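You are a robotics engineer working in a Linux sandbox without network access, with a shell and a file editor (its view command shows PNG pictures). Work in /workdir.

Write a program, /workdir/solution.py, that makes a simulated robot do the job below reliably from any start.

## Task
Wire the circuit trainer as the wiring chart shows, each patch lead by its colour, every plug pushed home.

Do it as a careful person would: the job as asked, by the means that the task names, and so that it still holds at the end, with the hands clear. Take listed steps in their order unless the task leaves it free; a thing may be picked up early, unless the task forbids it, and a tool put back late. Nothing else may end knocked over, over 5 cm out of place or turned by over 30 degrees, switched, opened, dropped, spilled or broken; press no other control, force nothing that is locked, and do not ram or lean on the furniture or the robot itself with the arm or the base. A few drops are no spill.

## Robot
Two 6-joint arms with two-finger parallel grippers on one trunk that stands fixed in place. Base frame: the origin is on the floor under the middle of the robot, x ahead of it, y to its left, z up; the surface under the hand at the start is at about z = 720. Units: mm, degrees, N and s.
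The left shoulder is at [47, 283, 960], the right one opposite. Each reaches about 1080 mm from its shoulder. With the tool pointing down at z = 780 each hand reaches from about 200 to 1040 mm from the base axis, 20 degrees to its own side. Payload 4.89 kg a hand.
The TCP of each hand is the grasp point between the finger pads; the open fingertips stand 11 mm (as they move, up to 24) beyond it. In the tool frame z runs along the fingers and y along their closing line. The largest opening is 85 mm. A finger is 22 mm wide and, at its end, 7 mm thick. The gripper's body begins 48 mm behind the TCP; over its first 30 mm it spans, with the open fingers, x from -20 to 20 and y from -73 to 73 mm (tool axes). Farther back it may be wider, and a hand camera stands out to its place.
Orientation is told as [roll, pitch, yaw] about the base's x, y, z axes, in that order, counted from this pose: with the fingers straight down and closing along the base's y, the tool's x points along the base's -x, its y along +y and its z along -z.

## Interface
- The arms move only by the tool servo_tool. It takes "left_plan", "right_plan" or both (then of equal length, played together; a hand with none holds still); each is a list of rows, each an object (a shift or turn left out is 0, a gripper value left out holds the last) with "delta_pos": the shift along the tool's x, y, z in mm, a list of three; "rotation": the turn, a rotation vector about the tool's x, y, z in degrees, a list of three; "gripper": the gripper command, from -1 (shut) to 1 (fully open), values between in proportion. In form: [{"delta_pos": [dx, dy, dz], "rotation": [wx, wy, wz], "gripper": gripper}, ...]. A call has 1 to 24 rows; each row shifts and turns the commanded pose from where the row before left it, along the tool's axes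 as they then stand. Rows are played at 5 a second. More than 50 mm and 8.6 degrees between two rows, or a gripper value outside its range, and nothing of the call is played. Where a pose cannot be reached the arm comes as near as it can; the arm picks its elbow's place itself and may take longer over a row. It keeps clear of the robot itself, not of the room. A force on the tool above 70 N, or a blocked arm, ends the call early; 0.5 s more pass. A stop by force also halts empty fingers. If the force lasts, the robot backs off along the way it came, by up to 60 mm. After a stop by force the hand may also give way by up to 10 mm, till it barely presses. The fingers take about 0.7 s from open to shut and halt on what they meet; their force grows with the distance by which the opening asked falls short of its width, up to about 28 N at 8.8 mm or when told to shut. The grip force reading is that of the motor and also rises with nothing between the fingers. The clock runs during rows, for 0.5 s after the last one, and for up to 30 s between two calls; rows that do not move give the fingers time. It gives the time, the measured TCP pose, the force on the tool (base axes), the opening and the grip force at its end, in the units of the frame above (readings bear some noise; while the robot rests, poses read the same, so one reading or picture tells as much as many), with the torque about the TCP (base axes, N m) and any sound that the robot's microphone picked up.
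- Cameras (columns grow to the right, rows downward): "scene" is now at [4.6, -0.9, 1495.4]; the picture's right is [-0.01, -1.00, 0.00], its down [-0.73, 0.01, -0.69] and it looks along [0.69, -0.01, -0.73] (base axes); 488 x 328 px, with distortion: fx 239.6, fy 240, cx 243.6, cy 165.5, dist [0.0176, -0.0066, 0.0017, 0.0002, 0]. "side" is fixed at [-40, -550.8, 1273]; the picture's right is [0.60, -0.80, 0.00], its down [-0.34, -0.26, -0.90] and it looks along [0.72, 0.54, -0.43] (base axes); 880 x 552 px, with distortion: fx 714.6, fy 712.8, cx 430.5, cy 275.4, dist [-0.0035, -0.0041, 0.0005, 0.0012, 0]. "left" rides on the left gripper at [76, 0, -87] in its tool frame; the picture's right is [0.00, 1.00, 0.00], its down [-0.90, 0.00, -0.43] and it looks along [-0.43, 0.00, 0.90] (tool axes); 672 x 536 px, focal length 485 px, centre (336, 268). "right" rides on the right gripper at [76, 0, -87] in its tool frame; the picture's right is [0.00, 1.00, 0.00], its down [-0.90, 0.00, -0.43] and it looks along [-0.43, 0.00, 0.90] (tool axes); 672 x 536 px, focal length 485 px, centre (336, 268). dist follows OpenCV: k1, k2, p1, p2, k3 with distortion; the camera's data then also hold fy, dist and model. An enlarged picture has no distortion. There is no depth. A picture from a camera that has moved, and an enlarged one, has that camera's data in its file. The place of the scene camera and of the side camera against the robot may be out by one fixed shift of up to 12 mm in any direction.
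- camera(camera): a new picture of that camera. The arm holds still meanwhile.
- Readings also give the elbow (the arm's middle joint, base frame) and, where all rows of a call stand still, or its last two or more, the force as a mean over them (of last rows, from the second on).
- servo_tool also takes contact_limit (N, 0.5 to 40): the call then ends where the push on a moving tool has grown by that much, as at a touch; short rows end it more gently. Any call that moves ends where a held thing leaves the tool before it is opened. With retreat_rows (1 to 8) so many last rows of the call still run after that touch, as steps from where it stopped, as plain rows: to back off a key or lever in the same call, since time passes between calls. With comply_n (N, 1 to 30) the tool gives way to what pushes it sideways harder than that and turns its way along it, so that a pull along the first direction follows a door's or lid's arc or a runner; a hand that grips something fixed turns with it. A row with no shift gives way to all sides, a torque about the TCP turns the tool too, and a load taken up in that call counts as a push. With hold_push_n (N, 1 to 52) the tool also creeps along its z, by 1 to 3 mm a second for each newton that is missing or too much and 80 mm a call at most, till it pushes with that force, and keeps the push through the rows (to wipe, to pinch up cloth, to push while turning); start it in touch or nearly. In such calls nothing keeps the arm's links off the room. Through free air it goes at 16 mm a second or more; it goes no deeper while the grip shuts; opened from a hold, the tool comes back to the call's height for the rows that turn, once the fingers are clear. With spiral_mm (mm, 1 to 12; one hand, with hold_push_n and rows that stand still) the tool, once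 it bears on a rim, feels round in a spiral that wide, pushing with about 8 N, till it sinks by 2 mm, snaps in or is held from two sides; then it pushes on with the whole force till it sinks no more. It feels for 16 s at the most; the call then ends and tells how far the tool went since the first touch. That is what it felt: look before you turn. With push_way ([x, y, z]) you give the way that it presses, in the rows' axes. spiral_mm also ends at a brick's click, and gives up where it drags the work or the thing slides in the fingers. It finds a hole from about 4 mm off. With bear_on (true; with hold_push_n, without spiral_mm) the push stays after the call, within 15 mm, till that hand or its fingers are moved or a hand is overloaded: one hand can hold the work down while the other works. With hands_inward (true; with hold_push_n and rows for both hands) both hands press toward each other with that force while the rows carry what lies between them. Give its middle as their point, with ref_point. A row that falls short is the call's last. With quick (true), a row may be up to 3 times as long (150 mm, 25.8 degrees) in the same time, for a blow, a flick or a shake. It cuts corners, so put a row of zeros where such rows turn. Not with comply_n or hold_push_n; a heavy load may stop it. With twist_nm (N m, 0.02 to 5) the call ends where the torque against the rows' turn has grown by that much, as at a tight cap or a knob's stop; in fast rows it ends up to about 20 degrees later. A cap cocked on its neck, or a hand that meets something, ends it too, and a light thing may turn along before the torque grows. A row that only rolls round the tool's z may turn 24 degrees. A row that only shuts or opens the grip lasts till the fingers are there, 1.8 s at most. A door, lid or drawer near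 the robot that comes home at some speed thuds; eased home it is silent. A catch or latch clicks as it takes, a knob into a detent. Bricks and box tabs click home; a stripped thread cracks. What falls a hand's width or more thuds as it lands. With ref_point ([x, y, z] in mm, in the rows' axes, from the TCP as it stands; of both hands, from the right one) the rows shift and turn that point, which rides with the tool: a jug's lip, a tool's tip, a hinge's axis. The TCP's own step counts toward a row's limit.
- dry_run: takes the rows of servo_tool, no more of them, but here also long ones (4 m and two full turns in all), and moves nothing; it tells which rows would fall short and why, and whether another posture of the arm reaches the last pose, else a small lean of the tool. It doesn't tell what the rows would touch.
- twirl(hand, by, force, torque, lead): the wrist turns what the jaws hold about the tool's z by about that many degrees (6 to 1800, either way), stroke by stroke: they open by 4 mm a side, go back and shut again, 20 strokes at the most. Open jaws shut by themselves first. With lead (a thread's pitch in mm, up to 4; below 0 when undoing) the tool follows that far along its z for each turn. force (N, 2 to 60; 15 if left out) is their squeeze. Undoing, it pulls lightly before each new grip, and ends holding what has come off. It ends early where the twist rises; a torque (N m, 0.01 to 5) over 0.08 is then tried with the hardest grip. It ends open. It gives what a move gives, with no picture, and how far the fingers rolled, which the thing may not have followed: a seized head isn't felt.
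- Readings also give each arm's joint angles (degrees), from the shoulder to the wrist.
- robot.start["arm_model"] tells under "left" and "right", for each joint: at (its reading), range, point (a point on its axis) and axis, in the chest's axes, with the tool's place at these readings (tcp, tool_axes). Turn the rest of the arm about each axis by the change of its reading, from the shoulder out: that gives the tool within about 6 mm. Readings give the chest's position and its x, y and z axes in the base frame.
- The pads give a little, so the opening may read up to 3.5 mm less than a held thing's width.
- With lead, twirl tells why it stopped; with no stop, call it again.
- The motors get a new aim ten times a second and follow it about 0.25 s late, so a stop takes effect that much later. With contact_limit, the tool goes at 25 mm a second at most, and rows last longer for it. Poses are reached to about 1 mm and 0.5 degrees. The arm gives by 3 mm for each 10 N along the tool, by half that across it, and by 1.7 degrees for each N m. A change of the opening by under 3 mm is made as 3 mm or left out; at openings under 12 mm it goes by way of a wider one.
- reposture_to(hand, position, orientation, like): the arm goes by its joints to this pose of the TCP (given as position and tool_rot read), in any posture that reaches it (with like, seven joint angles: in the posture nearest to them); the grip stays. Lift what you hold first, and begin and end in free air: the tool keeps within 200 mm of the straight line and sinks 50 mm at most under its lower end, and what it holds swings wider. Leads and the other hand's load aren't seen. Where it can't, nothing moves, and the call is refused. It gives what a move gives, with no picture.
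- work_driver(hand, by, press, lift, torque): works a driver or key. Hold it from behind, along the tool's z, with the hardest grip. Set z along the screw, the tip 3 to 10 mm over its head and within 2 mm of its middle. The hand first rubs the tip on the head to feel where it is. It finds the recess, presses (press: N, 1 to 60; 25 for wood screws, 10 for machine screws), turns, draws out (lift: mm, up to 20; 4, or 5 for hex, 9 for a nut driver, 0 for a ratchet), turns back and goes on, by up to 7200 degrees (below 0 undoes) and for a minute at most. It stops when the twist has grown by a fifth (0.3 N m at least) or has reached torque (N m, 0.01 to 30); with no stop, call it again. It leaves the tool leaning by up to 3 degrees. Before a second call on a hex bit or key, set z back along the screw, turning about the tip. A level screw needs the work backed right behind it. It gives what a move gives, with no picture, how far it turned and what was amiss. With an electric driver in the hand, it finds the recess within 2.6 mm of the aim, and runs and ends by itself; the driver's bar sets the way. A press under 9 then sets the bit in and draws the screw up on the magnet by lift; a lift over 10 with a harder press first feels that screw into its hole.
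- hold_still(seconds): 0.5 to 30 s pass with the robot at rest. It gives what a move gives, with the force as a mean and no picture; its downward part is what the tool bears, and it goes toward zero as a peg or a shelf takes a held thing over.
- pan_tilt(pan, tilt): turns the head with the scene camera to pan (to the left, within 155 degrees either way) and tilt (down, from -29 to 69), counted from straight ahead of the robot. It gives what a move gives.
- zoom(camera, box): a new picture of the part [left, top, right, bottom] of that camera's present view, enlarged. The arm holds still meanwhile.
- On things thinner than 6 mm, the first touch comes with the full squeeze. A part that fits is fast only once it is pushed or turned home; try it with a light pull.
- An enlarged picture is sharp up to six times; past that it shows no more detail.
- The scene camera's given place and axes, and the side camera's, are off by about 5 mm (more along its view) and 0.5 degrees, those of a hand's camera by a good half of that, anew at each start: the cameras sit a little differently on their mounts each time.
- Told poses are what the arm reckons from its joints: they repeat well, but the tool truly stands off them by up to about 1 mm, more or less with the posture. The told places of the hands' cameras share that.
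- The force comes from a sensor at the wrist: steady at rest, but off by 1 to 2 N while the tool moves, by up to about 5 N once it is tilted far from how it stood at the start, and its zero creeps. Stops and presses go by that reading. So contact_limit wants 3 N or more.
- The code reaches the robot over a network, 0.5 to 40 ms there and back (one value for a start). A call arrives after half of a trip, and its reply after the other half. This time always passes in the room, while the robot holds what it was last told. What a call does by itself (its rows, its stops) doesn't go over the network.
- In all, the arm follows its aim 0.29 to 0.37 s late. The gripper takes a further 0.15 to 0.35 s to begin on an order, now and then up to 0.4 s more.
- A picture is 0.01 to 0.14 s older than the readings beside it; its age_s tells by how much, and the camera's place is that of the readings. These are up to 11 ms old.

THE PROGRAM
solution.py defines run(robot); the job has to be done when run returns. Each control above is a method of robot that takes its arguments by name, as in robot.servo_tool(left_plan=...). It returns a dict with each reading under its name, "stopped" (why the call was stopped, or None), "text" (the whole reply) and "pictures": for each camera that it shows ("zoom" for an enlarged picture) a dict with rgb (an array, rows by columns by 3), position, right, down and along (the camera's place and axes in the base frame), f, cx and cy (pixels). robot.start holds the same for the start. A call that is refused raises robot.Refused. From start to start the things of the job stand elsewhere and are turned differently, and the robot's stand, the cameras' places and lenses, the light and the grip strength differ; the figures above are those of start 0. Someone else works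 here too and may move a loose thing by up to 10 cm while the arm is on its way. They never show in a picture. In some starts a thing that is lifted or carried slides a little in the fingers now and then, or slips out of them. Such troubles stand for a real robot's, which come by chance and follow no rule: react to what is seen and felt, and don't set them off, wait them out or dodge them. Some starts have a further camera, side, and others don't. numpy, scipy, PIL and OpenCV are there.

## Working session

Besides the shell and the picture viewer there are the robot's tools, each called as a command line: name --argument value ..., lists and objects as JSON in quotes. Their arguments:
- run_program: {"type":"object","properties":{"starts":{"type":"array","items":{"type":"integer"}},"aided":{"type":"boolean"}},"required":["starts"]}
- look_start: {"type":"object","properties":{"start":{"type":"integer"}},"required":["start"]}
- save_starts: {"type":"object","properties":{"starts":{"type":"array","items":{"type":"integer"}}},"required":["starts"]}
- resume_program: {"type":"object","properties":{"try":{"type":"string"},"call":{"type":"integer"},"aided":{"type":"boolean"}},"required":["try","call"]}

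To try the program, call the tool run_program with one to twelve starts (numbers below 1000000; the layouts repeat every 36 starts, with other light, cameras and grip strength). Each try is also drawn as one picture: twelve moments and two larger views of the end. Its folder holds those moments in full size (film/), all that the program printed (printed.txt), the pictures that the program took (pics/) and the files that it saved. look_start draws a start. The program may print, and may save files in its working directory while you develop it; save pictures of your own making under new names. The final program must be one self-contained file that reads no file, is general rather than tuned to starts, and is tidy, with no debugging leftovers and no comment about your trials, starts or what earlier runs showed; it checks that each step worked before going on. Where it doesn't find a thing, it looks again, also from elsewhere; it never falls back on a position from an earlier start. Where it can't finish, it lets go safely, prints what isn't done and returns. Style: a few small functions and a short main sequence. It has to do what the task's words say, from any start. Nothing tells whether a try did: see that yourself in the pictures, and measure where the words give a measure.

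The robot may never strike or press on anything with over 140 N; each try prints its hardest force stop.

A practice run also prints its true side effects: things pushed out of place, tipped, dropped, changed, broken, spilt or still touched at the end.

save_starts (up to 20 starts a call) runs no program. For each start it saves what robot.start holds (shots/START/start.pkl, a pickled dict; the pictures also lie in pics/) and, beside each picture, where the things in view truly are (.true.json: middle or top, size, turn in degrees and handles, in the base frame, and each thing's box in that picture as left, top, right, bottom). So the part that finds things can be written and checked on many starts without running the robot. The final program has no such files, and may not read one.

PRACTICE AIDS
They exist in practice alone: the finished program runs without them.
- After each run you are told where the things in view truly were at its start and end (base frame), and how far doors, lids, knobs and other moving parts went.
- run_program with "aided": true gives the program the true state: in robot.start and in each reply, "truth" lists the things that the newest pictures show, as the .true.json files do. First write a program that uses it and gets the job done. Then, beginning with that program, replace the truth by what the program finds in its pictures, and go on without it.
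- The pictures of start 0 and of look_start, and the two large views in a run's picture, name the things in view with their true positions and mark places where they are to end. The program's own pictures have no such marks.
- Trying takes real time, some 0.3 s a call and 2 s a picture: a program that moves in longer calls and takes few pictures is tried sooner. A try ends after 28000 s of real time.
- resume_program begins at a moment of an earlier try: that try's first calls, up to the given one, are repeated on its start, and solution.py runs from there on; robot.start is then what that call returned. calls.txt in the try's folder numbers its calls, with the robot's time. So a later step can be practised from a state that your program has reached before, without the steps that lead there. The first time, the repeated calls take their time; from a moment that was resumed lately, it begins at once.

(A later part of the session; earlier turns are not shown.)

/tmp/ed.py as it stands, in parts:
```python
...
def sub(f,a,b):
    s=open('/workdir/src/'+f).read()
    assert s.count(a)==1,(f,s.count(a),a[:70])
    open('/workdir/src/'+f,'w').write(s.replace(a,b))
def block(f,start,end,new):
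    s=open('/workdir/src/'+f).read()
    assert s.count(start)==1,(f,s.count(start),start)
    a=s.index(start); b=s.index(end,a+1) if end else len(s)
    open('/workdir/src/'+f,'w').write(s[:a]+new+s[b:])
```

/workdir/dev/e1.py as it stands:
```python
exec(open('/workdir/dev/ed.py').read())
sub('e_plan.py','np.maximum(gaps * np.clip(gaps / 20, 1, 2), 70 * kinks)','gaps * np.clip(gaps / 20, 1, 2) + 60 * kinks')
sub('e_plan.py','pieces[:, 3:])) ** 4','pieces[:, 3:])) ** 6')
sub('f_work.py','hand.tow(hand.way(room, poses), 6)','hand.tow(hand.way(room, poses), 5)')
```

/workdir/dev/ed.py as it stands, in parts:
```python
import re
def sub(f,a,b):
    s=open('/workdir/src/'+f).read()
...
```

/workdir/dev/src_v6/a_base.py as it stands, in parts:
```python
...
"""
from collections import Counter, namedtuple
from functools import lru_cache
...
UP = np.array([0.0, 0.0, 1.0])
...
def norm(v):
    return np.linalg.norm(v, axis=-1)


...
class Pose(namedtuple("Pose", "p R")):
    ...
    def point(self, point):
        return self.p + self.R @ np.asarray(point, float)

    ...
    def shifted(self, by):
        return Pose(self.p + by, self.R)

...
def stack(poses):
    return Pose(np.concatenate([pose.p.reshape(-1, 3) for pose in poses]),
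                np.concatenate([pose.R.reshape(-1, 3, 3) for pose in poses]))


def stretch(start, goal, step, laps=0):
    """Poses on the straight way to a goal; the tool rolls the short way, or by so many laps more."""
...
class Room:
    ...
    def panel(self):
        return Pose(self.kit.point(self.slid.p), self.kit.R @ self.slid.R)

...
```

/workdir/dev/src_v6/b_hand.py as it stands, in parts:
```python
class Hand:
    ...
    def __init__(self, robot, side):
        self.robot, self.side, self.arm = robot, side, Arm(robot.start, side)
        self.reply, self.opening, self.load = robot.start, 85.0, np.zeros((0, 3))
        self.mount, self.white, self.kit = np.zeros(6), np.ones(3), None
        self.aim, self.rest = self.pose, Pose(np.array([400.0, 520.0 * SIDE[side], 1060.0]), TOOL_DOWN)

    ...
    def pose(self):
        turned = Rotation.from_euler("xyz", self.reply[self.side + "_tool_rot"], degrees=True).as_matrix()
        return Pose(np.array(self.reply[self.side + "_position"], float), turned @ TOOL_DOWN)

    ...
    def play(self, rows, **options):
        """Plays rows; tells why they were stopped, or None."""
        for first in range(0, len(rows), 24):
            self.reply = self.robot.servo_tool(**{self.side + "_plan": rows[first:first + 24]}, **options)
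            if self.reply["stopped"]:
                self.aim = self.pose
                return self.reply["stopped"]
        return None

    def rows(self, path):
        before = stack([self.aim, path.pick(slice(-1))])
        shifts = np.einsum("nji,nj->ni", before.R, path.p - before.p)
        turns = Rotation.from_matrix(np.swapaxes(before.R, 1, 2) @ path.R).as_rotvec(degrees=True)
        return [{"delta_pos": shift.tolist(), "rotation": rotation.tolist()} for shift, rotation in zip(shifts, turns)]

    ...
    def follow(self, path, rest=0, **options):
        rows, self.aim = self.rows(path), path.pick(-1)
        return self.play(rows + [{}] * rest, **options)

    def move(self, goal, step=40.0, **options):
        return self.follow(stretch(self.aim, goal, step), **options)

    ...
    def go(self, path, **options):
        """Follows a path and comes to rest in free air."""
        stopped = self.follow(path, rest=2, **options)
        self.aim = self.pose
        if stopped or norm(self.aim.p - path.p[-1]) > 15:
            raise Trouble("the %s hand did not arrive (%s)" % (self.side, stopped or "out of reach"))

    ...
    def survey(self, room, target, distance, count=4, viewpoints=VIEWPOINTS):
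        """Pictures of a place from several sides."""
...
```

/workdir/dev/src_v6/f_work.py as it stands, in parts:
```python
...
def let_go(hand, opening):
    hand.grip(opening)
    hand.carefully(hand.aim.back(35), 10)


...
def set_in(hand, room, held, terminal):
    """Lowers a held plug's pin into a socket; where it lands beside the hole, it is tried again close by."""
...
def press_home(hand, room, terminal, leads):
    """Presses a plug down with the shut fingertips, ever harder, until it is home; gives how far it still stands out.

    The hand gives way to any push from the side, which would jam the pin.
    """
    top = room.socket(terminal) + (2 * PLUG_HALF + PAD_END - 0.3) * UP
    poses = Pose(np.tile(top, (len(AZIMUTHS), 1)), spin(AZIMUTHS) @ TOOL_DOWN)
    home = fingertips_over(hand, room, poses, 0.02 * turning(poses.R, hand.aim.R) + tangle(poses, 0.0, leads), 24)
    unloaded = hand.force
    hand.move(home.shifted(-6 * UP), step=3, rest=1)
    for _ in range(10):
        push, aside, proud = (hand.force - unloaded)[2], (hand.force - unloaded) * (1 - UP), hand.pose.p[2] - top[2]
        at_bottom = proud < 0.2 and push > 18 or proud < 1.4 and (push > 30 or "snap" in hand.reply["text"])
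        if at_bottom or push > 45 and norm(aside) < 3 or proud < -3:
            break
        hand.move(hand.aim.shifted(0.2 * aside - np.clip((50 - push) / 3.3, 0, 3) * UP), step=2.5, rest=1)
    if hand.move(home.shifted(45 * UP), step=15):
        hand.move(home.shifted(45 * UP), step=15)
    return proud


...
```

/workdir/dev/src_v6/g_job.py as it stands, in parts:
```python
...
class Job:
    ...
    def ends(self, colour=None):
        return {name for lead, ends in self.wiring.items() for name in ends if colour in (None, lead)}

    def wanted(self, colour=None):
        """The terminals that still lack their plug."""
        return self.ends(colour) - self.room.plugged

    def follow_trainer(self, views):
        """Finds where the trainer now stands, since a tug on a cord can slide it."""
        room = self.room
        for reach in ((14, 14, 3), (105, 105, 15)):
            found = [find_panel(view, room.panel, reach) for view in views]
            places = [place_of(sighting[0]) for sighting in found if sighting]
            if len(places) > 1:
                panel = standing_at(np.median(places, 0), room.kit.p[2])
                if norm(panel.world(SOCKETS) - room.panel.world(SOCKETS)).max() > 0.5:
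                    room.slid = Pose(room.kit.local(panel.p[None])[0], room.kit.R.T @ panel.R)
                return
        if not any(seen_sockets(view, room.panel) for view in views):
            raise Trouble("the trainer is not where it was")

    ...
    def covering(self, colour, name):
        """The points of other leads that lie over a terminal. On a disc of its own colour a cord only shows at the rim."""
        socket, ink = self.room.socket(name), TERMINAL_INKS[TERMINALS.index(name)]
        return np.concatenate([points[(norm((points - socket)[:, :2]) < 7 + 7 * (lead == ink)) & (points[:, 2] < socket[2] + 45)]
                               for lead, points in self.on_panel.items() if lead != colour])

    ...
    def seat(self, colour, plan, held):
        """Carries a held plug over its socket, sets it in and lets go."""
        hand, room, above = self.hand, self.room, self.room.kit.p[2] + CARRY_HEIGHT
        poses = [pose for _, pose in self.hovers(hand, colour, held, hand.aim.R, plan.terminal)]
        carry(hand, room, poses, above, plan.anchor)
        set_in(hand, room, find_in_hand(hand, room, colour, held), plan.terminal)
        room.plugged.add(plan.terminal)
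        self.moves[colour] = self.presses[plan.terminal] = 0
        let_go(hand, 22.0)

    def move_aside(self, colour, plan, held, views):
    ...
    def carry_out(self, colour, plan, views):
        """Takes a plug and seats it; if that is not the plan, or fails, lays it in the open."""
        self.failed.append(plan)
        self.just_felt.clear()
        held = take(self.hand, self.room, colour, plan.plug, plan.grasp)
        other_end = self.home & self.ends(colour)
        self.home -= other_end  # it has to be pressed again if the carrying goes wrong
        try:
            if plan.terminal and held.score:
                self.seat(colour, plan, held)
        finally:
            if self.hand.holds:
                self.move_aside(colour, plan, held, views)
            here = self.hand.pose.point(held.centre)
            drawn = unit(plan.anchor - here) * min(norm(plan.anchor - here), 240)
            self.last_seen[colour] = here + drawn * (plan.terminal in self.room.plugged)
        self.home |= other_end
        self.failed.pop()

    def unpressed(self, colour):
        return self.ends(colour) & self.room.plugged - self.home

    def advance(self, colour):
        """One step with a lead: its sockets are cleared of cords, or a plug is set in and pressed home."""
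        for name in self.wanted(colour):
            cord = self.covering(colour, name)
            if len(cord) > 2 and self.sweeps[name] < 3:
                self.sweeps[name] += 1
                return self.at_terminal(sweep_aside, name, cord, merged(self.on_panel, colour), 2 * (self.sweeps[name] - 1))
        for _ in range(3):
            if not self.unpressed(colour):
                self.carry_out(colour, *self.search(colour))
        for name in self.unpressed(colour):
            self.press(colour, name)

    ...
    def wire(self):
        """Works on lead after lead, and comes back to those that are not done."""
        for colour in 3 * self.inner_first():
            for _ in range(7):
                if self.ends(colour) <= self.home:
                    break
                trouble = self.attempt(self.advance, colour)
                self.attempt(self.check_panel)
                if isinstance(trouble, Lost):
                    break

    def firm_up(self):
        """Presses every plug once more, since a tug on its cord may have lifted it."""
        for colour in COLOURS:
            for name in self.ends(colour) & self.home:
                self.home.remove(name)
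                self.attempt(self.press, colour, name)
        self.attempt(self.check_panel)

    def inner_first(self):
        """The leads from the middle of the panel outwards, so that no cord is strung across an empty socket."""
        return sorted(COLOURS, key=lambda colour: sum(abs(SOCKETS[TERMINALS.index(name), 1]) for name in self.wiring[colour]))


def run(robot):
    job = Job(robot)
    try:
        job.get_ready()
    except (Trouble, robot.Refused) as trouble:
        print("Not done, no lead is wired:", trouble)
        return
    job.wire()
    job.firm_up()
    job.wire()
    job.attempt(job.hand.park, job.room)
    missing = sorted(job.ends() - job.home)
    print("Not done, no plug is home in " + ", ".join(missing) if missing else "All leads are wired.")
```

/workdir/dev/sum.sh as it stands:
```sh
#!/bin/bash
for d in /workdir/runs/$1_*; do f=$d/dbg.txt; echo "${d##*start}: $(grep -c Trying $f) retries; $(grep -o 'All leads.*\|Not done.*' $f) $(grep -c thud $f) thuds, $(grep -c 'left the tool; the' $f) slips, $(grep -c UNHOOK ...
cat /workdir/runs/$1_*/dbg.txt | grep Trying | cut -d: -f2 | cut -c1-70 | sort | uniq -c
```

```bash
cd /workdir; python - <<'E'
exec(open('/workdir/dev/ed.py').read())
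sub('b_hand.py','''        self.mount, self.white, self.kit = np.zeros(6), np.ones(3), None
''','''        self.mount, self.white, self.kit, self.sounds = np.zeros(6), np.ones(3), None, Counter()
''')
sub('b_hand.py','''            if self.reply["stopped"]:
                self.aim = self.pose
                return self.reply["stopped"]
        return None
''','''            self.sounds.update(re.findall(r"\\w+", " ".join(re.findall(r"heard:(.*)", self.reply["text"]))))
            if self.reply["stopped"]:
                self.aim = self.pose
                return self.reply["stopped"]
        return None

    def heard(self, sound):
        """Whether a sound has come since it was last asked for. A plug snaps as it goes home and pops as it comes out."""
        return self.sounds.pop(sound, 0) > 0
''')
sub('a_base.py','from collections import Counter, namedtuple','import re\nfrom collections import Counter, namedtuple')
sub('f_work.py','''    """Presses a plug down with the shut fingertips, ever harder, until it is home; gives how far it still stands out.
''','''    """Presses a plug down with the shut fingertips, ever harder, until it snaps home; gives how far it still stands out.
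''')
block('f_work.py','''    unloaded = hand.force
    hand.move(home.shifted(-6 * UP), step=3, rest=1)''','''        hand.move(hand.aim.shifted(0.2 * aside''','''    unloaded, near = hand.force, home.shifted(9 * UP)
    hand.follow(stack([stretch(hand.aim, near, 3), stretch(near, home.shifted(-5 * UP), 1.2)]), rest=1)
    for _ in range(12):
        push, aside, proud = (hand.force - unloaded)[2], (hand.force - unloaded) * (1 - UP), hand.pose.p[2] - top[2]
        if hand.heard("snap") and proud < 1.8 or push > 45 and norm(aside) < 3 or proud < -3:
            break
''')
sub('g_job.py','''        let_go(hand, 22.0)
''','''        if hand.heard("snap"):
            self.home.add(plan.terminal)
        let_go(hand, 22.0)
''')
sub('g_job.py','''        other_end = self.home & self.ends(colour)
        self.home -= other_end  # it has to be pressed again if the carrying goes wrong
''','')
sub('g_job.py','''        self.home |= other_end
''','')
sub('g_job.py','''        for name in self.wanted(colour):
            cord = self.covering(colour, name)''','''        wanted = self.wanted(colour)
        for name in wanted:
            cord = self.covering(colour, name)''')
sub('g_job.py','''            if not self.unpressed(colour):
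''','''            if self.wanted(colour) == wanted and not self.unpressed(colour):
''')
block('g_job.py','''    def firm_up(self):''','''    def inner_first''','')
sub('g_job.py','''    job.wire()
    job.firm_up()
    job.wire()
''','''    job.wire()
''')
sub('g_job.py','''        for colour in 3 * self.inner_first():''','''        for colour in 5 * self.inner_first():''')
sub('g_job.py','''        room = self.room
        views = self.hand.survey(room, room.panel.point([-5, 0, 0]), 370)
''','''        room = self.room
        if sum(hand.heard("pop") for hand in self.hands):
            self.home.clear()
        views = self.hand.survey(room, room.panel.point([-5, 0, 0]), 370)
''')
E
grep -n "def press_home" -A22 src/f_work.py; grep -n "pop" -B8 -A25 runs/039_start81/dbg.txt | grep -v "stand\|force" | cut -c1-150
```

```text
161:def press_home(hand, room, terminal, leads):
162-    """Presses a plug down with the shut fingertips, ever harder, until it snaps home; gives how far it still stands out.
163-
164-    The hand gives way to any push from the side, which would jam the pin.
165-    """
166-    top = room.socket(terminal) + (2 * PLUG_HALF + PAD_END - 0.3) * UP
167-    poses = Pose(np.tile(top, (len(AZIMUTHS), 1)), spin(AZIMUTHS) @ TOOL_DOWN)
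168-    home = fingertips_over(hand, room, poses, 0.02 * turning(poses.R, hand.aim.R) + tangle(poses, 0.0, leads), 24)
169-    unloaded, near = hand.force, home.shifted(9 * UP)
170-    hand.follow(stack([stretch(hand.aim, near, 3), stretch(near, home.shifted(-5 * UP), 1.2)]), rest=1)
171-    for _ in range(12):
172-        push, aside, proud = (hand.force - unloaded)[2], (hand.force - unloaded) * (1 - UP), hand.pose.p[2] - top[2]
173-        if hand.heard("snap") and proud < 1.8 or push > 45 and norm(aside) < 3 or proud < -3:
174-            break
175-        hand.move(hand.aim.shifted(0.2 * aside - np.clip((50 - push) / 3.3, 0, 3) * UP), step=2.5, rest=1)
176-    if hand.move(home.shifted(45 * UP), step=15):
177-        hand.move(home.shifted(45 * UP), step=15)
178-    return proud
179-
180-
181-def sweep_aside(hand, room, terminal, cord, leads, chance):
182-    """Pushes a cord that lies over a socket aside with the shut fingertips."""
183-    socket, axes = room.socket(terminal), spin(AZIMUTHS) @ TOOL_DOWN
129- 734.6 #460 e127 PANEL v89 home 13 14 95 96 A1 L   cov N:4 slid -1,8,-1
130- 734.6 #460 e136 SWEEP N
133: 767.3 #468   heard : pop
140- 780.1 #481 e137 PANEL v93 home 13 14 95 A1 L  PROUD 96 cov A2:1 cov N:3 slid -2,11,-2
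141- 780.1 #481 e146 SWEEP N
149- 820.9 #501 e147 PANEL v97 home 13 14 95 A1 L  PROUD 96  slid -2,11,-2
150- 833.3 #513 e156 blue v101+4 @32,-316 65,-378,-40 pin -4,-8,-4 s0.91  | -2,-254,-37 pin 3,10,-0 s0.88 
151- 833.3 #514 e158 PLAN r blue 65,-378,-40 -> A2 lean 29 cost 2.0/1.7 tilt 38
152- 841.6 #518     look e159 v105 [ 0.1 -0.5  0.1] ang 1 s0.95 
154- 869.5 #527     look e160 v106 [-0.1 -0.2  0.1] ang 1 s0.67 
155- 880.4 #531   set in A2 pecks 1 at 0.7 -0.8 depth 10.2 boot -10,1,-0
157- 894.4 #538       heard : snap
```

```bash
cd /workdir; python - <<'E'
exec(open('/workdir/dev/ed.py').read())
block('b_hand.py','''    def heard(self, sound):''','''    def rows(self, path):''','')
sub('b_hand.py','''        """Plays rows; tells why they were stopped, or None."""''','''        """Plays rows and counts the sounds that come meanwhile; tells why the rows were stopped, or None."""''')
block('f_work.py','''    unloaded, near = hand.force, home.shifted(9 * UP)''','''def sweep_aside''','''    unloaded, snaps, near = hand.force, hand.sounds["snap"], home.shifted(9 * UP)
    hand.follow(stack([stretch(hand.aim, near, 3), stretch(near, home.shifted(-5 * UP), 1.2)]), rest=1)
    for _ in range(12):
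        push, aside, proud = (hand.force - unloaded)[2], (hand.force - unloaded) * (1 - UP), hand.pose.p[2] - top[2]
        if hand.sounds["snap"] > snaps or push > 45 and norm(aside) < 3 or proud < -3:
            break
        hand.move(hand.aim.shifted(0.2 * aside - np.clip((50 - push) / 3.3, 0, 3) * UP), step=2.5, rest=1)
    if hand.move(home.shifted(45 * UP), step=15):
        hand.move(home.shifted(45 * UP), step=15)
    return 0.0 if hand.sounds["snap"] > snaps else proud


''')
sub('g_job.py','''        """Carries a held plug over its socket, sets it in and lets go."""''','''        """Carries a held plug over its socket, sets it in and lets go. If it snaps, it is home already."""''')
sub('g_job.py','''        set_in(hand, room, find_in_hand''','''        snaps = hand.sounds["snap"]
        set_in(hand, room, find_in_hand''')
sub('g_job.py','''        if hand.heard("snap"):
''','''        if hand.sounds["snap"] > snaps:
''')
sub('g_job.py','''        if sum(hand.heard("pop") for hand in self.hands):
            self.home.clear()
''','''        if sum(hand.sounds.pop("pop", 0) for hand in self.hands):  # a plug was pulled out, and it may be any of them
            self.home.clear()
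''')
E
dev/mk.sh; cp -r src dev/src_v7; grep -n "def seat(" -A16 src/g_job.py
```

```text
180:    def seat(self, colour, plan, held):
181-        """Carries a held plug over its socket, sets it in and lets go. If it snaps, it is home already."""
182-        hand, room, above = self.hand, self.room, self.room.kit.p[2] + CARRY_HEIGHT
183-        poses = [pose for _, pose in self.hovers(hand, colour, held, hand.aim.R, plan.terminal)]
184-        carry(hand, room, poses, above, plan.anchor)
185-        snaps = hand.sounds["snap"]
186-        set_in(hand, room, find_in_hand(hand, room, colour, held), plan.terminal)
187-        room.plugged.add(plan.terminal)
188-        self.moves[colour] = self.presses[plan.terminal] = 0
189-        if hand.sounds["snap"] > snaps:
190-            self.home.add(plan.terminal)
191-        let_go(hand, 22.0)
192-
193-    def move_aside(self, colour, plan, held, views):
194-        """Lays a held plug in the open, where it is easy to take again."""
195-        room, slack = self.room, plan.grasp.slack
196-        below = (underside(room, plan.plug) if slack < 45 else -UP) @ plan.grasp.pose.R
```

run_program --starts '[86,87,89,90,92,93,94,95,96,97,98,100]'

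```text
start 86: the program ran to its end; ended at 1420 s after 875 calls; force stops 0; side effects: none; picture: runs/041_start86/film.png
truly, at the start (base frame, mm): red patch lead middle [705.0, 316.0, 747.0]; red patch plug middle [727.0, 409.0, 726.0], turned 16.0 degrees; red patch plug middle [753.0, 288.0, 735.0], turned -3.0 degrees; black patch lead middle [730.0, 266.0, 752.0]; black patch plug middle [759.0, 244.0, 735.0], turned -19.0 degrees; black patch plug middle [785.0, 189.0, 733.0], turned 26.0 degrees; yellow patch lead middle [653.0, -208.0, 741.0]; yellow patch plug middle [766.0, -215.0, 735.0], turned -6.0 degrees; yellow patch plug middle [723.0, -240.0, 757.0], turned -90.0 degrees; blue patch lead middle [655.0, -312.0, 753.0]; blue patch plug middle [697.0, -266.0, 735.0], turned -9.0 degrees; blue patch plug middle [770.0, -311.0, 735.0], turned -58.0 degrees; wiring chart middle [933.0, 41.0, 853.0], turned -86.0 degrees; circuit trainer middle [668.0, 0.0, 778.0], turned -90.0 degrees; trainer kit board middle [613.0, 0.0, 733.0], turned -90.0 degrees
truly, at the end (base frame, mm): red patch lead middle [663.0, 172.0, 767.0]; red patch plug middle [650.0, 125.0, 783.0], turned -168.0 degrees; red patch plug middle [650.0, 55.0, 783.0], turned 160.0 degrees; black patch lead middle [634.0, 22.0, 787.0]; black patch plug middle [606.0, 55.0, 785.0], turned -77.0 degrees; black patch plug middle [650.0, -60.0, 783.0], turned -62.0 degrees; yellow patch lead middle [587.0, -129.0, 773.0]; yellow patch plug middle [650.0, -125.0, 783.0], turned -165.0 degrees; yellow patch plug middle [606.0, -60.0, 784.0], turned -93.0 degrees; blue patch lead middle [584.0, -14.0, 788.0]; blue patch plug middle [606.0, 125.0, 783.0], turned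 -102.0 degrees; blue patch plug middle [606.0, -125.0, 784.0], turned -27.0 degrees

start 87: the program ran to its end; ended at 934 s after 601 calls; force stops 0; side effects: none; picture: runs/041_start87/film.png
truly, at the start (base frame, mm): red patch lead middle [627.0, 303.0, 732.0]; red patch plug middle [713.0, 333.0, 726.0], turned -60.0 degrees; red patch plug middle [723.0, 240.0, 757.0], turned -90.0 degrees; black patch lead middle [740.0, 155.0, 741.0]; black patch plug middle [723.0, 190.0, 757.0], turned -90.0 degrees; black patch plug middle [823.0, 146.0, 726.0], turned 21.0 degrees; yellow patch lead middle [624.0, -268.0, 737.0]; yellow patch plug middle [723.0, -245.0, 757.0], turned -90.0 degrees; yellow patch plug middle [723.0, -290.0, 757.0], turned -90.0 degrees; blue patch lead middle [700.0, -336.0, 749.0]; blue patch plug middle [753.0, -337.0, 735.0], turned -7.0 degrees; blue patch plug middle [724.0, -436.0, 729.0], turned -101.0 degrees; circuit trainer middle [668.0, -50.0, 778.0], turned -90.0 degrees; trainer kit board middle [613.0, -50.0, 733.0], turned -90.0 degrees
truly, at the end (base frame, mm): red patch lead middle [704.0, 106.0, 769.0]; red patch plug middle [650.0, 5.0, 783.0], turned 118.0 degrees; red patch plug middle [650.0, 75.0, 783.0], turned -154.0 degrees; black patch lead middle [564.0, -48.0, 791.0]; black patch plug middle [606.0, 5.0, 783.0], turned -107.0 degrees; black patch plug middle [650.0, -110.0, 783.0], turned -153.0 degrees; yellow patch lead middle [574.0, -183.0, 781.0]; yellow patch plug middle [650.0, -174.0, 784.0], turned -157.0 degrees; yellow patch plug middle [606.0, -110.0, 783.0], turned -100.0 degrees; blue patch lead middle [618.0, -82.0, 798.0]; blue patch plug middle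 [606.0, 75.0, 784.0], turned -78.0 degrees; blue patch plug middle [606.0, -175.0, 783.0], turned -83.0 degrees

start 89: the program ran to its end; ended at 1269 s after 791 calls; force stops 0; side effects: none; picture: runs/041_start89/film.png
truly, at the start (base frame, mm): red patch lead middle [683.0, 376.0, 735.0]; red patch plug middle [764.0, 446.0, 726.0], turned 74.0 degrees; red patch plug middle [773.0, 340.0, 757.0], turned -90.0 degrees; black patch lead middle [780.0, 328.0, 752.0]; black patch plug middle [863.0, 304.0, 726.0], turned -67.0 degrees; black patch plug middle [835.0, 257.0, 733.0], turned 23.0 degrees; yellow patch lead middle [707.0, -197.0, 742.0]; yellow patch plug middle [773.0, -145.0, 757.0], turned -92.0 degrees; yellow patch plug middle [806.0, -165.0, 738.0], turned -20.0 degrees; blue patch lead middle [748.0, -211.0, 739.0]; blue patch plug middle [803.0, -211.0, 735.0], turned 1.0 degrees; blue patch plug middle [758.0, -328.0, 729.0], turned -143.0 degrees; circuit trainer middle [718.0, 50.0, 778.0], turned -90.0 degrees; trainer kit board middle [663.0, 50.0, 733.0], turned -90.0 degrees
truly, at the end (base frame, mm): red patch lead middle [687.0, 210.0, 804.0]; red patch plug middle [700.0, 105.0, 783.0], turned -160.0 degrees; red patch plug middle [700.0, 175.0, 783.0], turned -43.0 degrees; black patch lead middle [699.0, 114.0, 778.0]; black patch plug middle [656.0, 105.0, 783.0], turned -119.0 degrees; black patch plug middle [700.0, -10.0, 783.0], turned -144.0 degrees; yellow patch lead middle [593.0, -55.0, 758.0]; yellow patch plug middle [656.0, -10.0, 783.0], turned -88.0 degrees; blue patch lead middle [637.0, 37.0, 793.0]; blue patch plug middle [656.0, 176.0, 783.0], turned -70.0 degrees; blue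 patch plug middle [656.0, -75.0, 783.0], turned -149.0 degrees

start 90: the program ran to its end; ended at 902 s after 594 calls; force stops 0; side effects: none; picture: runs/041_start90/film.png
truly, at the start (base frame, mm): red patch lead middle [578.0, 376.0, 732.0]; red patch plug middle [672.0, 442.0, 726.0], turned 65.0 degrees; red patch plug middle [664.0, 323.0, 757.0], turned -89.0 degrees; black patch lead middle [636.0, 226.0, 735.0]; black patch plug middle [665.0, 273.0, 757.0], turned -89.0 degrees; black patch plug middle [752.0, 234.0, 726.0], turned 93.0 degrees; yellow patch lead middle [572.0, -186.0, 737.0]; yellow patch plug middle [671.0, -162.0, 757.0], turned -89.0 degrees; yellow patch plug middle [671.0, -207.0, 757.0], turned -89.0 degrees; blue patch lead middle [757.0, -213.0, 744.0]; blue patch plug middle [708.0, -235.0, 735.0], turned 32.0 degrees; blue patch plug middle [702.0, -301.0, 741.0], turned 53.0 degrees; circuit trainer middle [613.0, 33.0, 778.0], turned -89.0 degrees; trainer kit board middle [558.0, 32.0, 733.0], turned -89.0 degrees
truly, at the end (base frame, mm): red patch lead middle [504.0, 133.0, 800.0]; red patch plug middle [579.0, 157.0, 784.0], turned -114.0 degrees; red patch plug middle [584.0, 87.0, 783.0], turned -47.0 degrees; black patch lead middle [586.0, 65.0, 787.0]; black patch plug middle [540.0, 84.0, 783.0], turned -94.0 degrees; black patch plug middle [591.0, -28.0, 783.0], turned 48.0 degrees; yellow patch lead middle [498.0, -92.0, 768.0]; yellow patch plug middle [595.0, -93.0, 783.0], turned -144.0 degrees; yellow patch plug middle [547.0, -31.0, 783.0], turned -90.0 degrees; blue patch lead middle [518.0, -14.0, 792.0]; blue patch plug middle [535.0, 154.0, 783.0], turned -6.0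 degrees; blue patch plug middle [551.0, -96.0, 783.0], turned -101.0 degrees

start 92: the program ran to its end; ended at 1399 s after 853 calls; force stops 1, the hardest at 70 N; side effects: none; picture: runs/041_start92/film.png
truly, at the start (base frame, mm): red patch lead middle [641.0, 331.0, 741.0]; red patch plug middle [673.0, 385.0, 757.0], turned -90.0 degrees; red patch plug middle [701.0, 324.0, 735.0], turned 5.0 degrees; black patch lead middle [656.0, 244.0, 740.0]; black patch plug middle [736.0, 303.0, 726.0], turned -6.0 degrees; black patch plug middle [757.0, 181.0, 726.0], turned -14.0 degrees; yellow patch lead middle [711.0, -127.0, 783.0]; yellow patch plug middle [737.0, -138.0, 726.0], turned -1.0 degrees; yellow patch plug middle [717.0, -189.0, 735.0], turned 25.0 degrees; blue patch lead middle [650.0, -261.0, 738.0]; blue patch plug middle [703.0, -222.0, 735.0], turned 2.0 degrees; blue patch plug middle [653.0, -314.0, 735.0], turned 90.0 degrees; wiring chart middle [881.0, 109.0, 853.0], turned -90.0 degrees; circuit trainer middle [618.0, 50.0, 778.0], turned -90.0 degrees; trainer kit board middle [563.0, 50.0, 733.0], turned -90.0 degrees
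truly, at the end (base frame, mm): red patch lead middle [588.0, 200.0, 774.0]; red patch plug middle [600.0, 175.0, 783.0], turned -161.0 degrees; red patch plug middle [600.0, 105.0, 784.0], turned 80.0 degrees; black patch lead middle [502.0, 35.0, 785.0]; black patch plug middle [600.0, -10.0, 783.0], turned -89.0 degrees; black patch plug middle [556.0, 105.0, 784.0], turned -54.0 degrees; yellow patch lead middle [524.0, -83.0, 793.0]; yellow patch plug middle [600.0, -75.0, 784.0], turned -116.0 degrees; yellow patch plug middle [556.0, -10.0, 783.0], turned -136.0 degrees; blue patch lead middle [539.0, 67.0, 780.0]; blue patch plug middle [556.0, 175.0, 783.0], turned -162.0 degrees; blue patch plug middle [556.0, -75.0, 784.0], turned -69.0 degrees

start 93: the program ran to its end; ended at 1014 s after 664 calls; force stops 0; side effects: none; picture: runs/041_start93/film.png
truly, at the start (base frame, mm): red patch lead middle [613.0, 239.0, 737.0]; red patch plug middle [711.0, 263.0, 757.0], turned -89.0 degrees; red patch plug middle [711.0, 218.0, 757.0], turned -89.0 degrees; black patch lead middle [761.0, 190.0, 749.0]; black patch plug middle [813.0, 212.0, 726.0], turned 25.0 degrees; black patch plug middle [809.0, 93.0, 726.0], turned -42.0 degrees; yellow patch lead middle [620.0, -291.0, 737.0]; yellow patch plug middle [718.0, -267.0, 757.0], turned -89.0 degrees; yellow patch plug middle [719.0, -312.0, 757.0], turned -89.0 degrees; blue patch lead middle [715.0, -405.0, 736.0]; blue patch plug middle [743.0, -339.0, 735.0], turned 11.0 degrees; blue patch plug middle [736.0, -466.0, 727.0], turned 114.0 degrees; circuit trainer middle [660.0, -73.0, 778.0], turned -89.0 degrees; trainer kit board middle [605.0, -74.0, 733.0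], turned -89.0 degrees
truly, at the end (base frame, mm): red patch lead middle [563.0, 40.0, 767.0]; red patch plug middle [640.0, 52.0, 783.0], turned -142.0 degrees; red patch plug middle [642.0, -18.0, 783.0], turned -78.0 degrees; black patch lead middle [611.0, -87.0, 798.0]; black patch plug middle [598.0, -19.0, 783.0], turned -75.0 degrees; black patch plug middle [643.0, -133.0, 784.0], turned 149.0 degrees; yellow patch lead middle [549.0, -171.0, 766.0]; yellow patch plug middle [644.0, -198.0, 783.0], turned -152.0 degrees; yellow patch plug middle [599.0, -134.0, 784.0], turned -139.0 degrees; blue patch lead middle [590.0, -73.0, 798.0]; blue patch plug middle [597.0, 51.0, 783.0], turned -71.0 degrees; blue patch plug middle [600.0, -199.0, 783.0], turned -63.0 degrees

start 94: the program ran to its end; ended at 1100 s after 706 calls; force stops 1, the hardest at 88 N; side effects: none; picture: runs/041_start94/film.png
truly, at the start (base frame, mm): red patch lead middle [643.0, 247.0, 752.0]; red patch plug middle [670.0, 331.0, 726.0], turned 83.0 degrees; red patch plug middle [700.0, 233.0, 735.0], turned 5.0 degrees; black patch lead middle [666.0, 162.0, 748.0]; black patch plug middle [760.0, 157.0, 726.0], turned 32.0 degrees; black patch plug middle [741.0, 106.0, 727.0], turned -5.0 degrees; yellow patch lead middle [600.0, -296.0, 744.0]; yellow patch plug middle [673.0, -245.0, 757.0], turned -91.0 degrees; yellow patch plug middle [714.0, -309.0, 740.0], turned 34.0 degrees; blue patch lead middle [663.0, -362.0, 739.0]; blue patch plug middle [708.0, -387.0, 735.0], turned -14.0 degrees; blue patch plug middle [659.0, -445.0, 726.0], turned 7.0 degrees; circuit trainer middle [618.0, -50.0, 778.0], turned -90.0 degrees; trainer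 kit board middle [563.0, -50.0, 733.0], turned -90.0 degrees; wiring chart middle [880.0, -161.0, 853.0], turned -81.0 degrees
truly, at the end (base frame, mm): red patch lead middle [596.0, 52.0, 795.0]; red patch plug middle [600.0, 5.0, 783.0], turned -81.0 degrees; red patch plug middle [600.0, 75.0, 783.0], turned 143.0 degrees; black patch lead middle [580.0, 12.0, 781.0]; black patch plug middle [556.0, 5.0, 783.0], turned -82.0 degrees; black patch plug middle [600.0, -110.0, 783.0], turned -157.0 degrees; yellow patch lead middle [519.0, -195.0, 757.0]; yellow patch plug middle [600.0, -174.0, 784.0], turned -24.0 degrees; yellow patch plug middle [556.0, -110.0, 784.0], turned -91.0 degrees; blue patch lead middle [582.0, -69.0, 796.0]; blue patch plug middle [556.0, 75.0, 784.0], turned 155.0 degrees; blue patch plug middle [557.0, -175.0, 783.0], turned -120.0 degrees

start 95: the program ran to its end; ended at 1129 s after 674 calls; force stops 0; side effects: none; picture: runs/041_start95/film.png
truly, at the start (base frame, mm): red patch lead middle [547.0, 366.0, 731.0]; red patch plug middle [633.0, 369.0, 726.0], turned -90.0 degrees; red patch plug middle [616.0, 281.0, 757.0], turned -89.0 degrees; black patch lead middle [725.0, 281.0, 733.0]; black patch plug middle [644.0, 250.0, 735.0], turned 16.0 degrees; black patch plug middle [669.0, 178.0, 735.0], turned 53.0 degrees; yellow patch lead middle [612.0, -269.0, 750.0]; yellow patch plug middle [666.0, -211.0, 735.0], turned -44.0 degrees; yellow patch plug middle [669.0, -254.0, 735.0], turned -90.0 degrees; blue patch lead middle [611.0, -320.0, 751.0]; blue patch plug middle [638.0, -381.0, 735.0], turned -90.0 degrees; blue patch plug middle [656.0, -415.0, 726.0], turned -103.0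 degrees; wiring chart middle [812.0, 30.0, 853.0], turned -89.0 degrees; circuit trainer middle [566.0, -9.0, 778.0], turned -89.0 degrees; trainer kit board middle [511.0, -10.0, 733.0], turned -89.0 degrees
truly, at the end (base frame, mm): red patch lead middle [587.0, 146.0, 769.0]; red patch plug middle [547.0, 45.0, 784.0], turned -179.0 degrees; red patch plug middle [546.0, 115.0, 784.0], turned -156.0 degrees; black patch lead middle [503.0, 63.0, 775.0]; black patch plug middle [549.0, -70.0, 783.0], turned -150.0 degrees; black patch plug middle [503.0, 44.0, 783.0], turned -85.0 degrees; yellow patch lead middle [518.0, -47.0, 786.0]; yellow patch plug middle [505.0, -70.0, 783.0], turned -86.0 degrees; yellow patch plug middle [549.0, -134.0, 783.0], turned 153.0 degrees; blue patch lead middle [522.0, -35.0, 789.0]; blue patch plug middle [502.0, 114.0, 784.0], turned -121.0 degrees; blue patch plug middle [506.0, -135.0, 784.0], turned -29.0 degrees

start 96: the program ran to its end; ended at 1634 s after 1039 calls; force stops 0; side effects: none; picture: runs/041_start96/film.png
truly, at the start (base frame, mm): red patch lead middle [551.0, 365.0, 735.0]; red patch plug middle [632.0, 426.0, 728.0], turned 64.0 degrees; red patch plug middle [647.0, 337.0, 757.0], turned -86.0 degrees; black patch lead middle [670.0, 271.0, 745.0]; black patch plug middle [679.0, 301.0, 735.0], turned -9.0 degrees; black patch plug middle [752.0, 251.0, 726.0], turned 10.0 degrees; yellow patch lead middle [648.0, -150.0, 738.0]; yellow patch plug middle [710.0, -147.0, 735.0], turned -19.0 degrees; yellow patch plug middle [654.0, -212.0, 735.0], turned -19.0 degrees; blue patch lead middle [667.0, -319.0, 732.0]; blue patch plug middle [687.0, -242.0,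 757.0], turned -86.0 degrees; blue patch plug middle [716.0, -285.0, 735.0], turned -178.0 degrees; circuit trainer middle [612.0, 44.0, 778.0], turned -86.0 degrees; trainer kit board middle [558.0, 40.0, 733.0], turned -86.0 degrees; wiring chart middle [906.0, -83.0, 853.0], turned -85.0 degrees
truly, at the end (base frame, mm): red patch lead middle [625.0, 172.0, 777.0]; red patch plug middle [591.0, 98.0, 783.0], turned -165.0 degrees; red patch plug middle [586.0, 168.0, 783.0], turned -161.0 degrees; black patch lead middle [568.0, 29.0, 789.0]; black patch plug middle [599.0, -17.0, 783.0], turned -146.0 degrees; black patch plug middle [547.0, 95.0, 783.0], turned -67.0 degrees; yellow patch lead middle [548.0, -51.0, 779.0]; yellow patch plug middle [555.0, -20.0, 783.0], turned -132.0 degrees; yellow patch plug middle [603.0, -82.0, 783.0], turned -103.0 degrees; blue patch lead middle [560.0, 82.0, 797.0]; blue patch plug middle [559.0, -85.0, 783.0], turned 165.0 degrees; blue patch plug middle [542.0, 164.0, 783.0], turned -129.0 degrees

start 97: the program ran to its end; ended at 970 s after 629 calls; force stops 0; side effects: none; picture: runs/041_start97/film.png
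truly, at the start (base frame, mm): red patch lead middle [584.0, 285.0, 735.0]; red patch plug middle [689.0, 337.0, 729.0], turned 35.0 degrees; red patch plug middle [673.0, 240.0, 757.0], turned -90.0 degrees; black patch lead middle [671.0, 179.0, 741.0]; black patch plug middle [761.0, 161.0, 727.0], turned 87.0 degrees; black patch plug middle [673.0, 145.0, 757.0], turned -90.0 degrees; yellow patch lead middle [574.0, -268.0, 737.0]; yellow patch plug middle [673.0, -245.0, 757.0], turned -90.0 degrees; yellow patch plug middle [673.0, -290.0, 757.0], turned -90.0 degrees; blue patch lead middle [596.0, -388.0, 735.0]; blue patch plug middle [640.0, -319.0, 735.0], turned -21.0 degrees; blue patch plug middle [683.0, -442.0, 726.0], turned -123.0 degrees; circuit trainer middle [618.0, -50.0, 778.0], turned -90.0 degrees; trainer kit board middle [563.0, -50.0, 733.0], turned -90.0 degrees; wiring chart middle [852.0, -97.0, 853.0], turned -93.0 degrees
truly, at the end (base frame, mm): red patch lead middle [530.0, 65.0, 781.0]; red patch plug middle [600.0, 75.0, 784.0], turned -152.0 degrees; red patch plug middle [600.0, 5.0, 783.0], turned -64.0 degrees; black patch lead middle [556.0, -7.0, 780.0]; black patch plug middle [600.0, -110.0, 783.0], turned -127.0 degrees; black patch plug middle [556.0, 5.0, 783.0], turned -92.0 degrees; yellow patch lead middle [505.0, -168.0, 769.0]; yellow patch plug middle [600.0, -175.0, 783.0], turned -154.0 degrees; yellow patch plug middle [556.0, -110.0, 784.0], turned -91.0 degrees; blue patch lead middle [524.0, -95.0, 784.0]; blue patch plug middle [556.0, 75.0, 783.0], turned -37.0 degrees; blue patch plug middle [556.0, -175.0, 783.0], turned -111.0 degrees

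start 98: the program ran to its end; ended at 983 s after 664 calls; force stops 0; side effects: none; picture: runs/041_start98/film.png
truly, at the start (base frame, mm): red patch lead middle [469.0, 294.0, 735.0]; red patch plug middle [550.0, 354.0, 735.0], turned 7.0 degrees; red patch plug middle [580.0, 276.0, 757.0], turned -92.0 degrees; black patch lead middle [703.0, 171.0, 766.0]; black patch plug middle [623.0, 215.0, 735.0], turned -27.0 degrees; black patch plug middle [643.0, 135.0, 730.0], turned 5.0 degrees; yellow patch lead middle [531.0, -249.0, 752.0]; yellow patch plug middle [602.0, -213.0, 735.0], turned 42.0 degrees; yellow patch plug middle [603.0, -258.0, 735.0], turned -88.0 degrees; blue patch lead middle [450.0, -343.0, 734.0]; blue patch plug middle [558.0, -304.0, 757.0], turned -92.0 degrees; blue patch plug middle [481.0, -462.0, 726.0], turned -139.0 degrees; wiring chart middle [796.0, 12.0, 853.0], turned -91.0 degrees; circuit trainer middle [514.0, -12.0, 778.0], turned -92.0 degrees; trainer kit board middle [459.0, -10.0, 733.0], turned -92.0 degrees
truly, at the end (base frame, mm): red patch lead middle [427.0, 121.0, 769.0]; red patch plug middle [498.0, 44.0, 783.0], turned -107.0 degrees; red patch plug middle [501.0, 114.0, 784.0], turned -148.0 degrees; black patch lead middle [434.0, 40.0, 767.0]; black patch plug middle [494.0, -71.0, 783.0], turned -88.0 degrees; black patch plug middle [454.0, 45.0, 783.0], turned -98.0 degrees; yellow patch lead middle [462.0, -124.0, 791.0]; yellow patch plug middle [450.0, -69.0, 784.0], turned -95.0 degrees; blue patch lead middle [455.0, -32.0, 784.0]; blue patch plug middle [457.0, 115.0, 783.0], turned -106.0 degrees; blue patch plug middle [448.0, -135.0, 786.0], turned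 -178.0 degrees

start 100: the program ran to its end; ended at 1160 s after 728 calls; force stops 0; side effects: none; picture: runs/041_start100/film.png
truly, at the start (base frame, mm): red patch lead middle [586.0, 322.0, 737.0]; red patch plug middle [685.0, 343.0, 757.0], turned -91.0 degrees; red patch plug middle [684.0, 298.0, 757.0], turned -91.0 degrees; black patch lead middle [689.0, 218.0, 751.0]; black patch plug middle [715.0, 214.0, 735.0], turned 159.0 degrees; black patch plug middle [756.0, 179.0, 729.0], turned 11.0 degrees; yellow patch lead middle [672.0, -215.0, 749.0]; yellow patch plug middle [763.0, -199.0, 726.0], turned -30.0 degrees; yellow patch plug middle [762.0, -247.0, 726.0], turned -48.0 degrees; blue patch lead middle [696.0, -368.0, 733.0]; blue patch plug middle [708.0, -306.0, 735.0], turned 134.0 degrees; blue patch plug middle [694.0, -415.0, 726.0], turned -13.0 degrees; wiring chart middle [907.0, 84.0, 853.0], turned -87.0 degrees; circuit trainer middle [623.0, 9.0, 778.0], turned -91.0 degrees; trainer kit board middle [568.0, 10.0, 733.0], turned -91.0 degrees
truly, at the end (base frame, mm): red patch lead middle [528.0, 121.0, 775.0]; red patch plug middle [607.0, 134.0, 783.0], turned -140.0 degrees; red patch plug middle [606.0, 64.0, 783.0], turned -78.0 degrees; black patch lead middle [532.0, 20.0, 774.0]; black patch plug middle [604.0, -51.0, 783.0], turned -153.0 degrees; black patch plug middle [562.0, 65.0, 783.0], turned -131.0 degrees; yellow patch lead middle [560.0, -100.0, 778.0]; yellow patch plug middle [602.0, -116.0, 783.0], turned 179.0 degrees; blue patch lead middle [549.0, 45.0, 796.0]; blue patch plug middle [564.0, 135.0, 783.0], turned 10.0 degrees; blue patch plug middle [558.0, -115.0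, 783.0], turned -166.0 degrees
```

```bash
cd /workdir; dev/sum.sh 041; for s in 86 98; do echo == $s; grep -c "heard : snap" runs/041_start$s/dbg.txt; tail -14 runs/041_start$s/dbg.txt | cut -c1-130; done; grep -n "set in A2" -A12 runs/041_start98/dbg.txt | grep -v stand; grep -n "set in 96" -A12 runs/041_start86/dbg.txt | grep -v stand; grep -h -B4 -A4 "passed its limit" runs/041_start9[24]/dbg.txt | cut -c1-150
```

```text
100: 1 retries; All leads are wired. 0 thuds, 0 slips, 0 unhooks, 6 laid; ; pecks 1 1 1 1 1 1 1 1 
86: 0 retries; All leads are wired. 0 thuds, 0 slips, 0 unhooks, 9 laid; ; pecks 2 2 1 2 1 1 1 1 
87: 0 retries; All leads are wired. 0 thuds, 0 slips, 0 unhooks, 3 laid; ; pecks 1 1 1 1 1 1 2 1 
89: 0 retries; All leads are wired. 0 thuds, 0 slips, 0 unhooks, 6 laid; ; pecks 2 1 1 1 3 2 5 1 
90: 0 retries; All leads are wired. 0 thuds, 0 slips, 0 unhooks, 2 laid; slid -8,1,3; pecks 1 1 1 1 1 1 1 1 
92: 0 retries; All leads are wired. 1 thuds, 0 slips, 0 unhooks, 5 laid; ; pecks 3 37 1 1 2 1 1 1 
93: 1 retries; All leads are wired. 0 thuds, 2 slips, 0 unhooks, 3 laid; ; pecks 1 6 1 1 1 3 1 1 
94: 0 retries; All leads are wired. 0 thuds, 0 slips, 0 unhooks, 4 laid; ; pecks 1 3 1 1 1 1 1 1 
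95: 0 retries; All leads are wired. 0 thuds, 0 slips, 0 unhooks, 2 laid; ; pecks 1 1 1 1 2 1 1 1 
96: 4 retries; All leads are wired. 0 thuds, 0 slips, 1 unhooks, 7 laid; ; pecks 1 1 1 3 1 1 8 1 
97: 1 retries; All leads are wired. 0 thuds, 0 slips, 0 unhooks, 2 laid; ; pecks 1 1 2 1 1 1 2 1 
98: 0 retries; All leads are wired. 0 thuds, 0 slips, 0 unhooks, 2 laid; ; pecks 7 10 2 3 6 6 1 1 
      1  row 1 steps farther than a row can; nothing moved
      3  the fingers did not close on the plug
      1  the pin did not find socket 13
      1  the right hand was stopped in row 5 (right hand)
      1  there is no clear way for the right hand
== 86
8
1398.1 #858       heard : snap
1398.1 #858       force [-2.6 -2.3 14.3] z -17.2 w 13.3
1398.1 #858   set in N pecks 1 at 1.2 -0.1 depth 14.3 boot -10,1,0
1413.7 #873       stand L fill 1.00 s0.82 [-0.3 -0.3 -1.6]
1413.7 #873       stand 95 fill 0.99 s0.88 [-0.2 -0.5 -0.9]
1413.7 #873       stand 13 fill 0.94 s0.90 [-0.1 -0.5 -1.3]
1413.7 #873       stand 96 fill 0.90 s0.76 [ 0.5  0.1 -1.1]
1413.7 #873       stand A1 fill 1.00 s0.87 [-0.7  0.6 -0.3]
1413.7 #873       stand 14 fill 1.00 s0.92 [-0.3  0.3  1.8]
1413.7 #873       stand N fill 1.00 s0.85 [ 0.5 -1.  -0.7]
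1413.7 #873       stand A2 fill 1.00 s0.86 [-0.5  1.1  3.2]
1413.7 #873 e234 PANEL v167 home 13 14 95 96 A1 A2 L N    
1420.1 #875 All leads are wired.
1420.1 #875 real 2286 cpu 85
== 98
8
 961.9 #647       heard : snap
 961.9 #647       force [-0.2 -0.7 17. ] z -0.1 w 0.0
 977.5 #662       stand L fill 1.00 s0.85 [-0.4 -1.  -0.4]
 977.5 #662       stand 95 fill 1.00 s0.94 [-0.1 -0.  -1.8]
 977.5 #662       stand 13 fill 0.79 s0.90 [ 0.1 -0.2 -1.1]
 977.5 #662       stand 96 fill 0.92 s0.81 [ 0.6  0.3 -2.2]
 977.5 #662       stand A1 fill 0.95 s0.69 [ 0.2  1.5 -0.3]
 977.5 #662       stand 14 fill 0.96 s0.82 [-0.2  0.3 -0.2]
 977.5 #662       stand N fill 1.00 s0.85 [-0.1 -1.1 -1.1]
 977.5 #662       stand A2 fill 1.00 s0.71 [ 0.4 -0.3  1.2]
 977.5 #662 e155 PANEL v112 home 13 14 95 96 A1 A2 L N    
 983.3 #664     drift [-1.5  0.3  1.3]
 983.3 #664 All leads are wired.
 983.3 #664 real 1774 cpu 59
123: 851.2 #581   set in A2 pecks 1 at 0.7 0.2 depth 9.7 boot -0,10,-0
124- 858.2 #585       force [-0.7  1.3  0. ] z 57.3 w 0.0
125- 866.4 #588       force [-4.  -0.8 20.4] z 2.7 w 0.0
126- 867.6 #589       force [-2.9 -0.3 24.2] z 1.5 w 0.0
127- 868.8 #590       heard : snap
128- 868.8 #590       force [-2.  -2.7 30.5] z 1.0 w 0.0
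24: 212.7 #151   set in 96 pecks 2 at -0.2 0.1 depth 11.1 boot -10,-0,0
25- 220.1 #155       force [ 1.  -0.5  0. ] z 57.1 w 0.0
26- 228.8 #158       heard : snap
27- 228.8 #158       force [-0.2 -0.5 14.3] z 1.4 w 0.0
28- 235.1 #162     drift [-0.1  1.2 -1.1]
30- 242.0 #172 e33 PANEL v38 home 96    
31- 253.9 #184 e42 yellow v42+4 @-35,304 
32- 253.9 #184 e43 blue v42+4 @-35,304 
33- 253.9 #184 e44 black v42+4 @-35,304 98,230,-36 pin -5,9,1 s0.63 
34- 263.1 #194 e46 black v42+7 @98,230 98,230,-37 pin -5,9,1 s0.65 
35- 263.1 #195 e48 PLAN l black 98,230,-37 -> 13 lean 59 cost 7.1/4.8 tilt 33
36- 270.4 #199     look e49 v49 [-0.2  0.2  0.2] ang 1 s0.89 
 511.6 #315       force [-1.3 -3.5 -2. ] z 56.0 w 0.0
 520.3 #318       force [-4.   4.7 26.8] z 6.9 w 0.0
 521.6 #319       force [-2.6  2.9 32.4] z 6.8 w 0.0
 522.9 #320       heard : snap
 522.9 #320   STOP stopped in row 3 (left hand): the force on the tool passed its limit at 70 N (the readings are from after the stop); the commanded 
 535.4 #334       stand L fill 0.23 s0.42 [-1.3  0.2  0.6]
 535.4 #334       stand 13 fill 1.00 s0.93 [ 0.  -0.3 -1. ]
 535.4 #334       stand 96 fill 1.00 s0.71 [-0.2 -0.7 -0.1]
 535.4 #334       stand N fill 0.21 s0.55 [ 0.   1.6 -3.4]
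--
1068.2 #679       force [-4.1 -0.6 22.5] z 1.0 w 0.0
1069.4 #680       force [-4.9 -0.8 27. ] z 0.7 w 0.0
1070.7 #681       force [-2.3 -1.  35.6] z 1.0 w 0.0
1071.9 #682       force [-3.9 -1.2 41.9] z 1.1 w 0.0
1072.9 #683   STOP stopped in row 3 (right hand): the force on the tool passed its limit at 88 N (the readings are from after the stop); the commanded
1075.4 #685       force [-2.8 -1.3 14.3] z 0.3 w 0.0
1076.6 #686       force [-4.6 -2.  21. ] z 0.2 w 0.0
1077.9 #687       force [-3.8 -0.8 26.8] z 0.1 w 0.0
1079.1 #688       force [-3.4 -1.1 33.3] z -0.3 w 0.0
```

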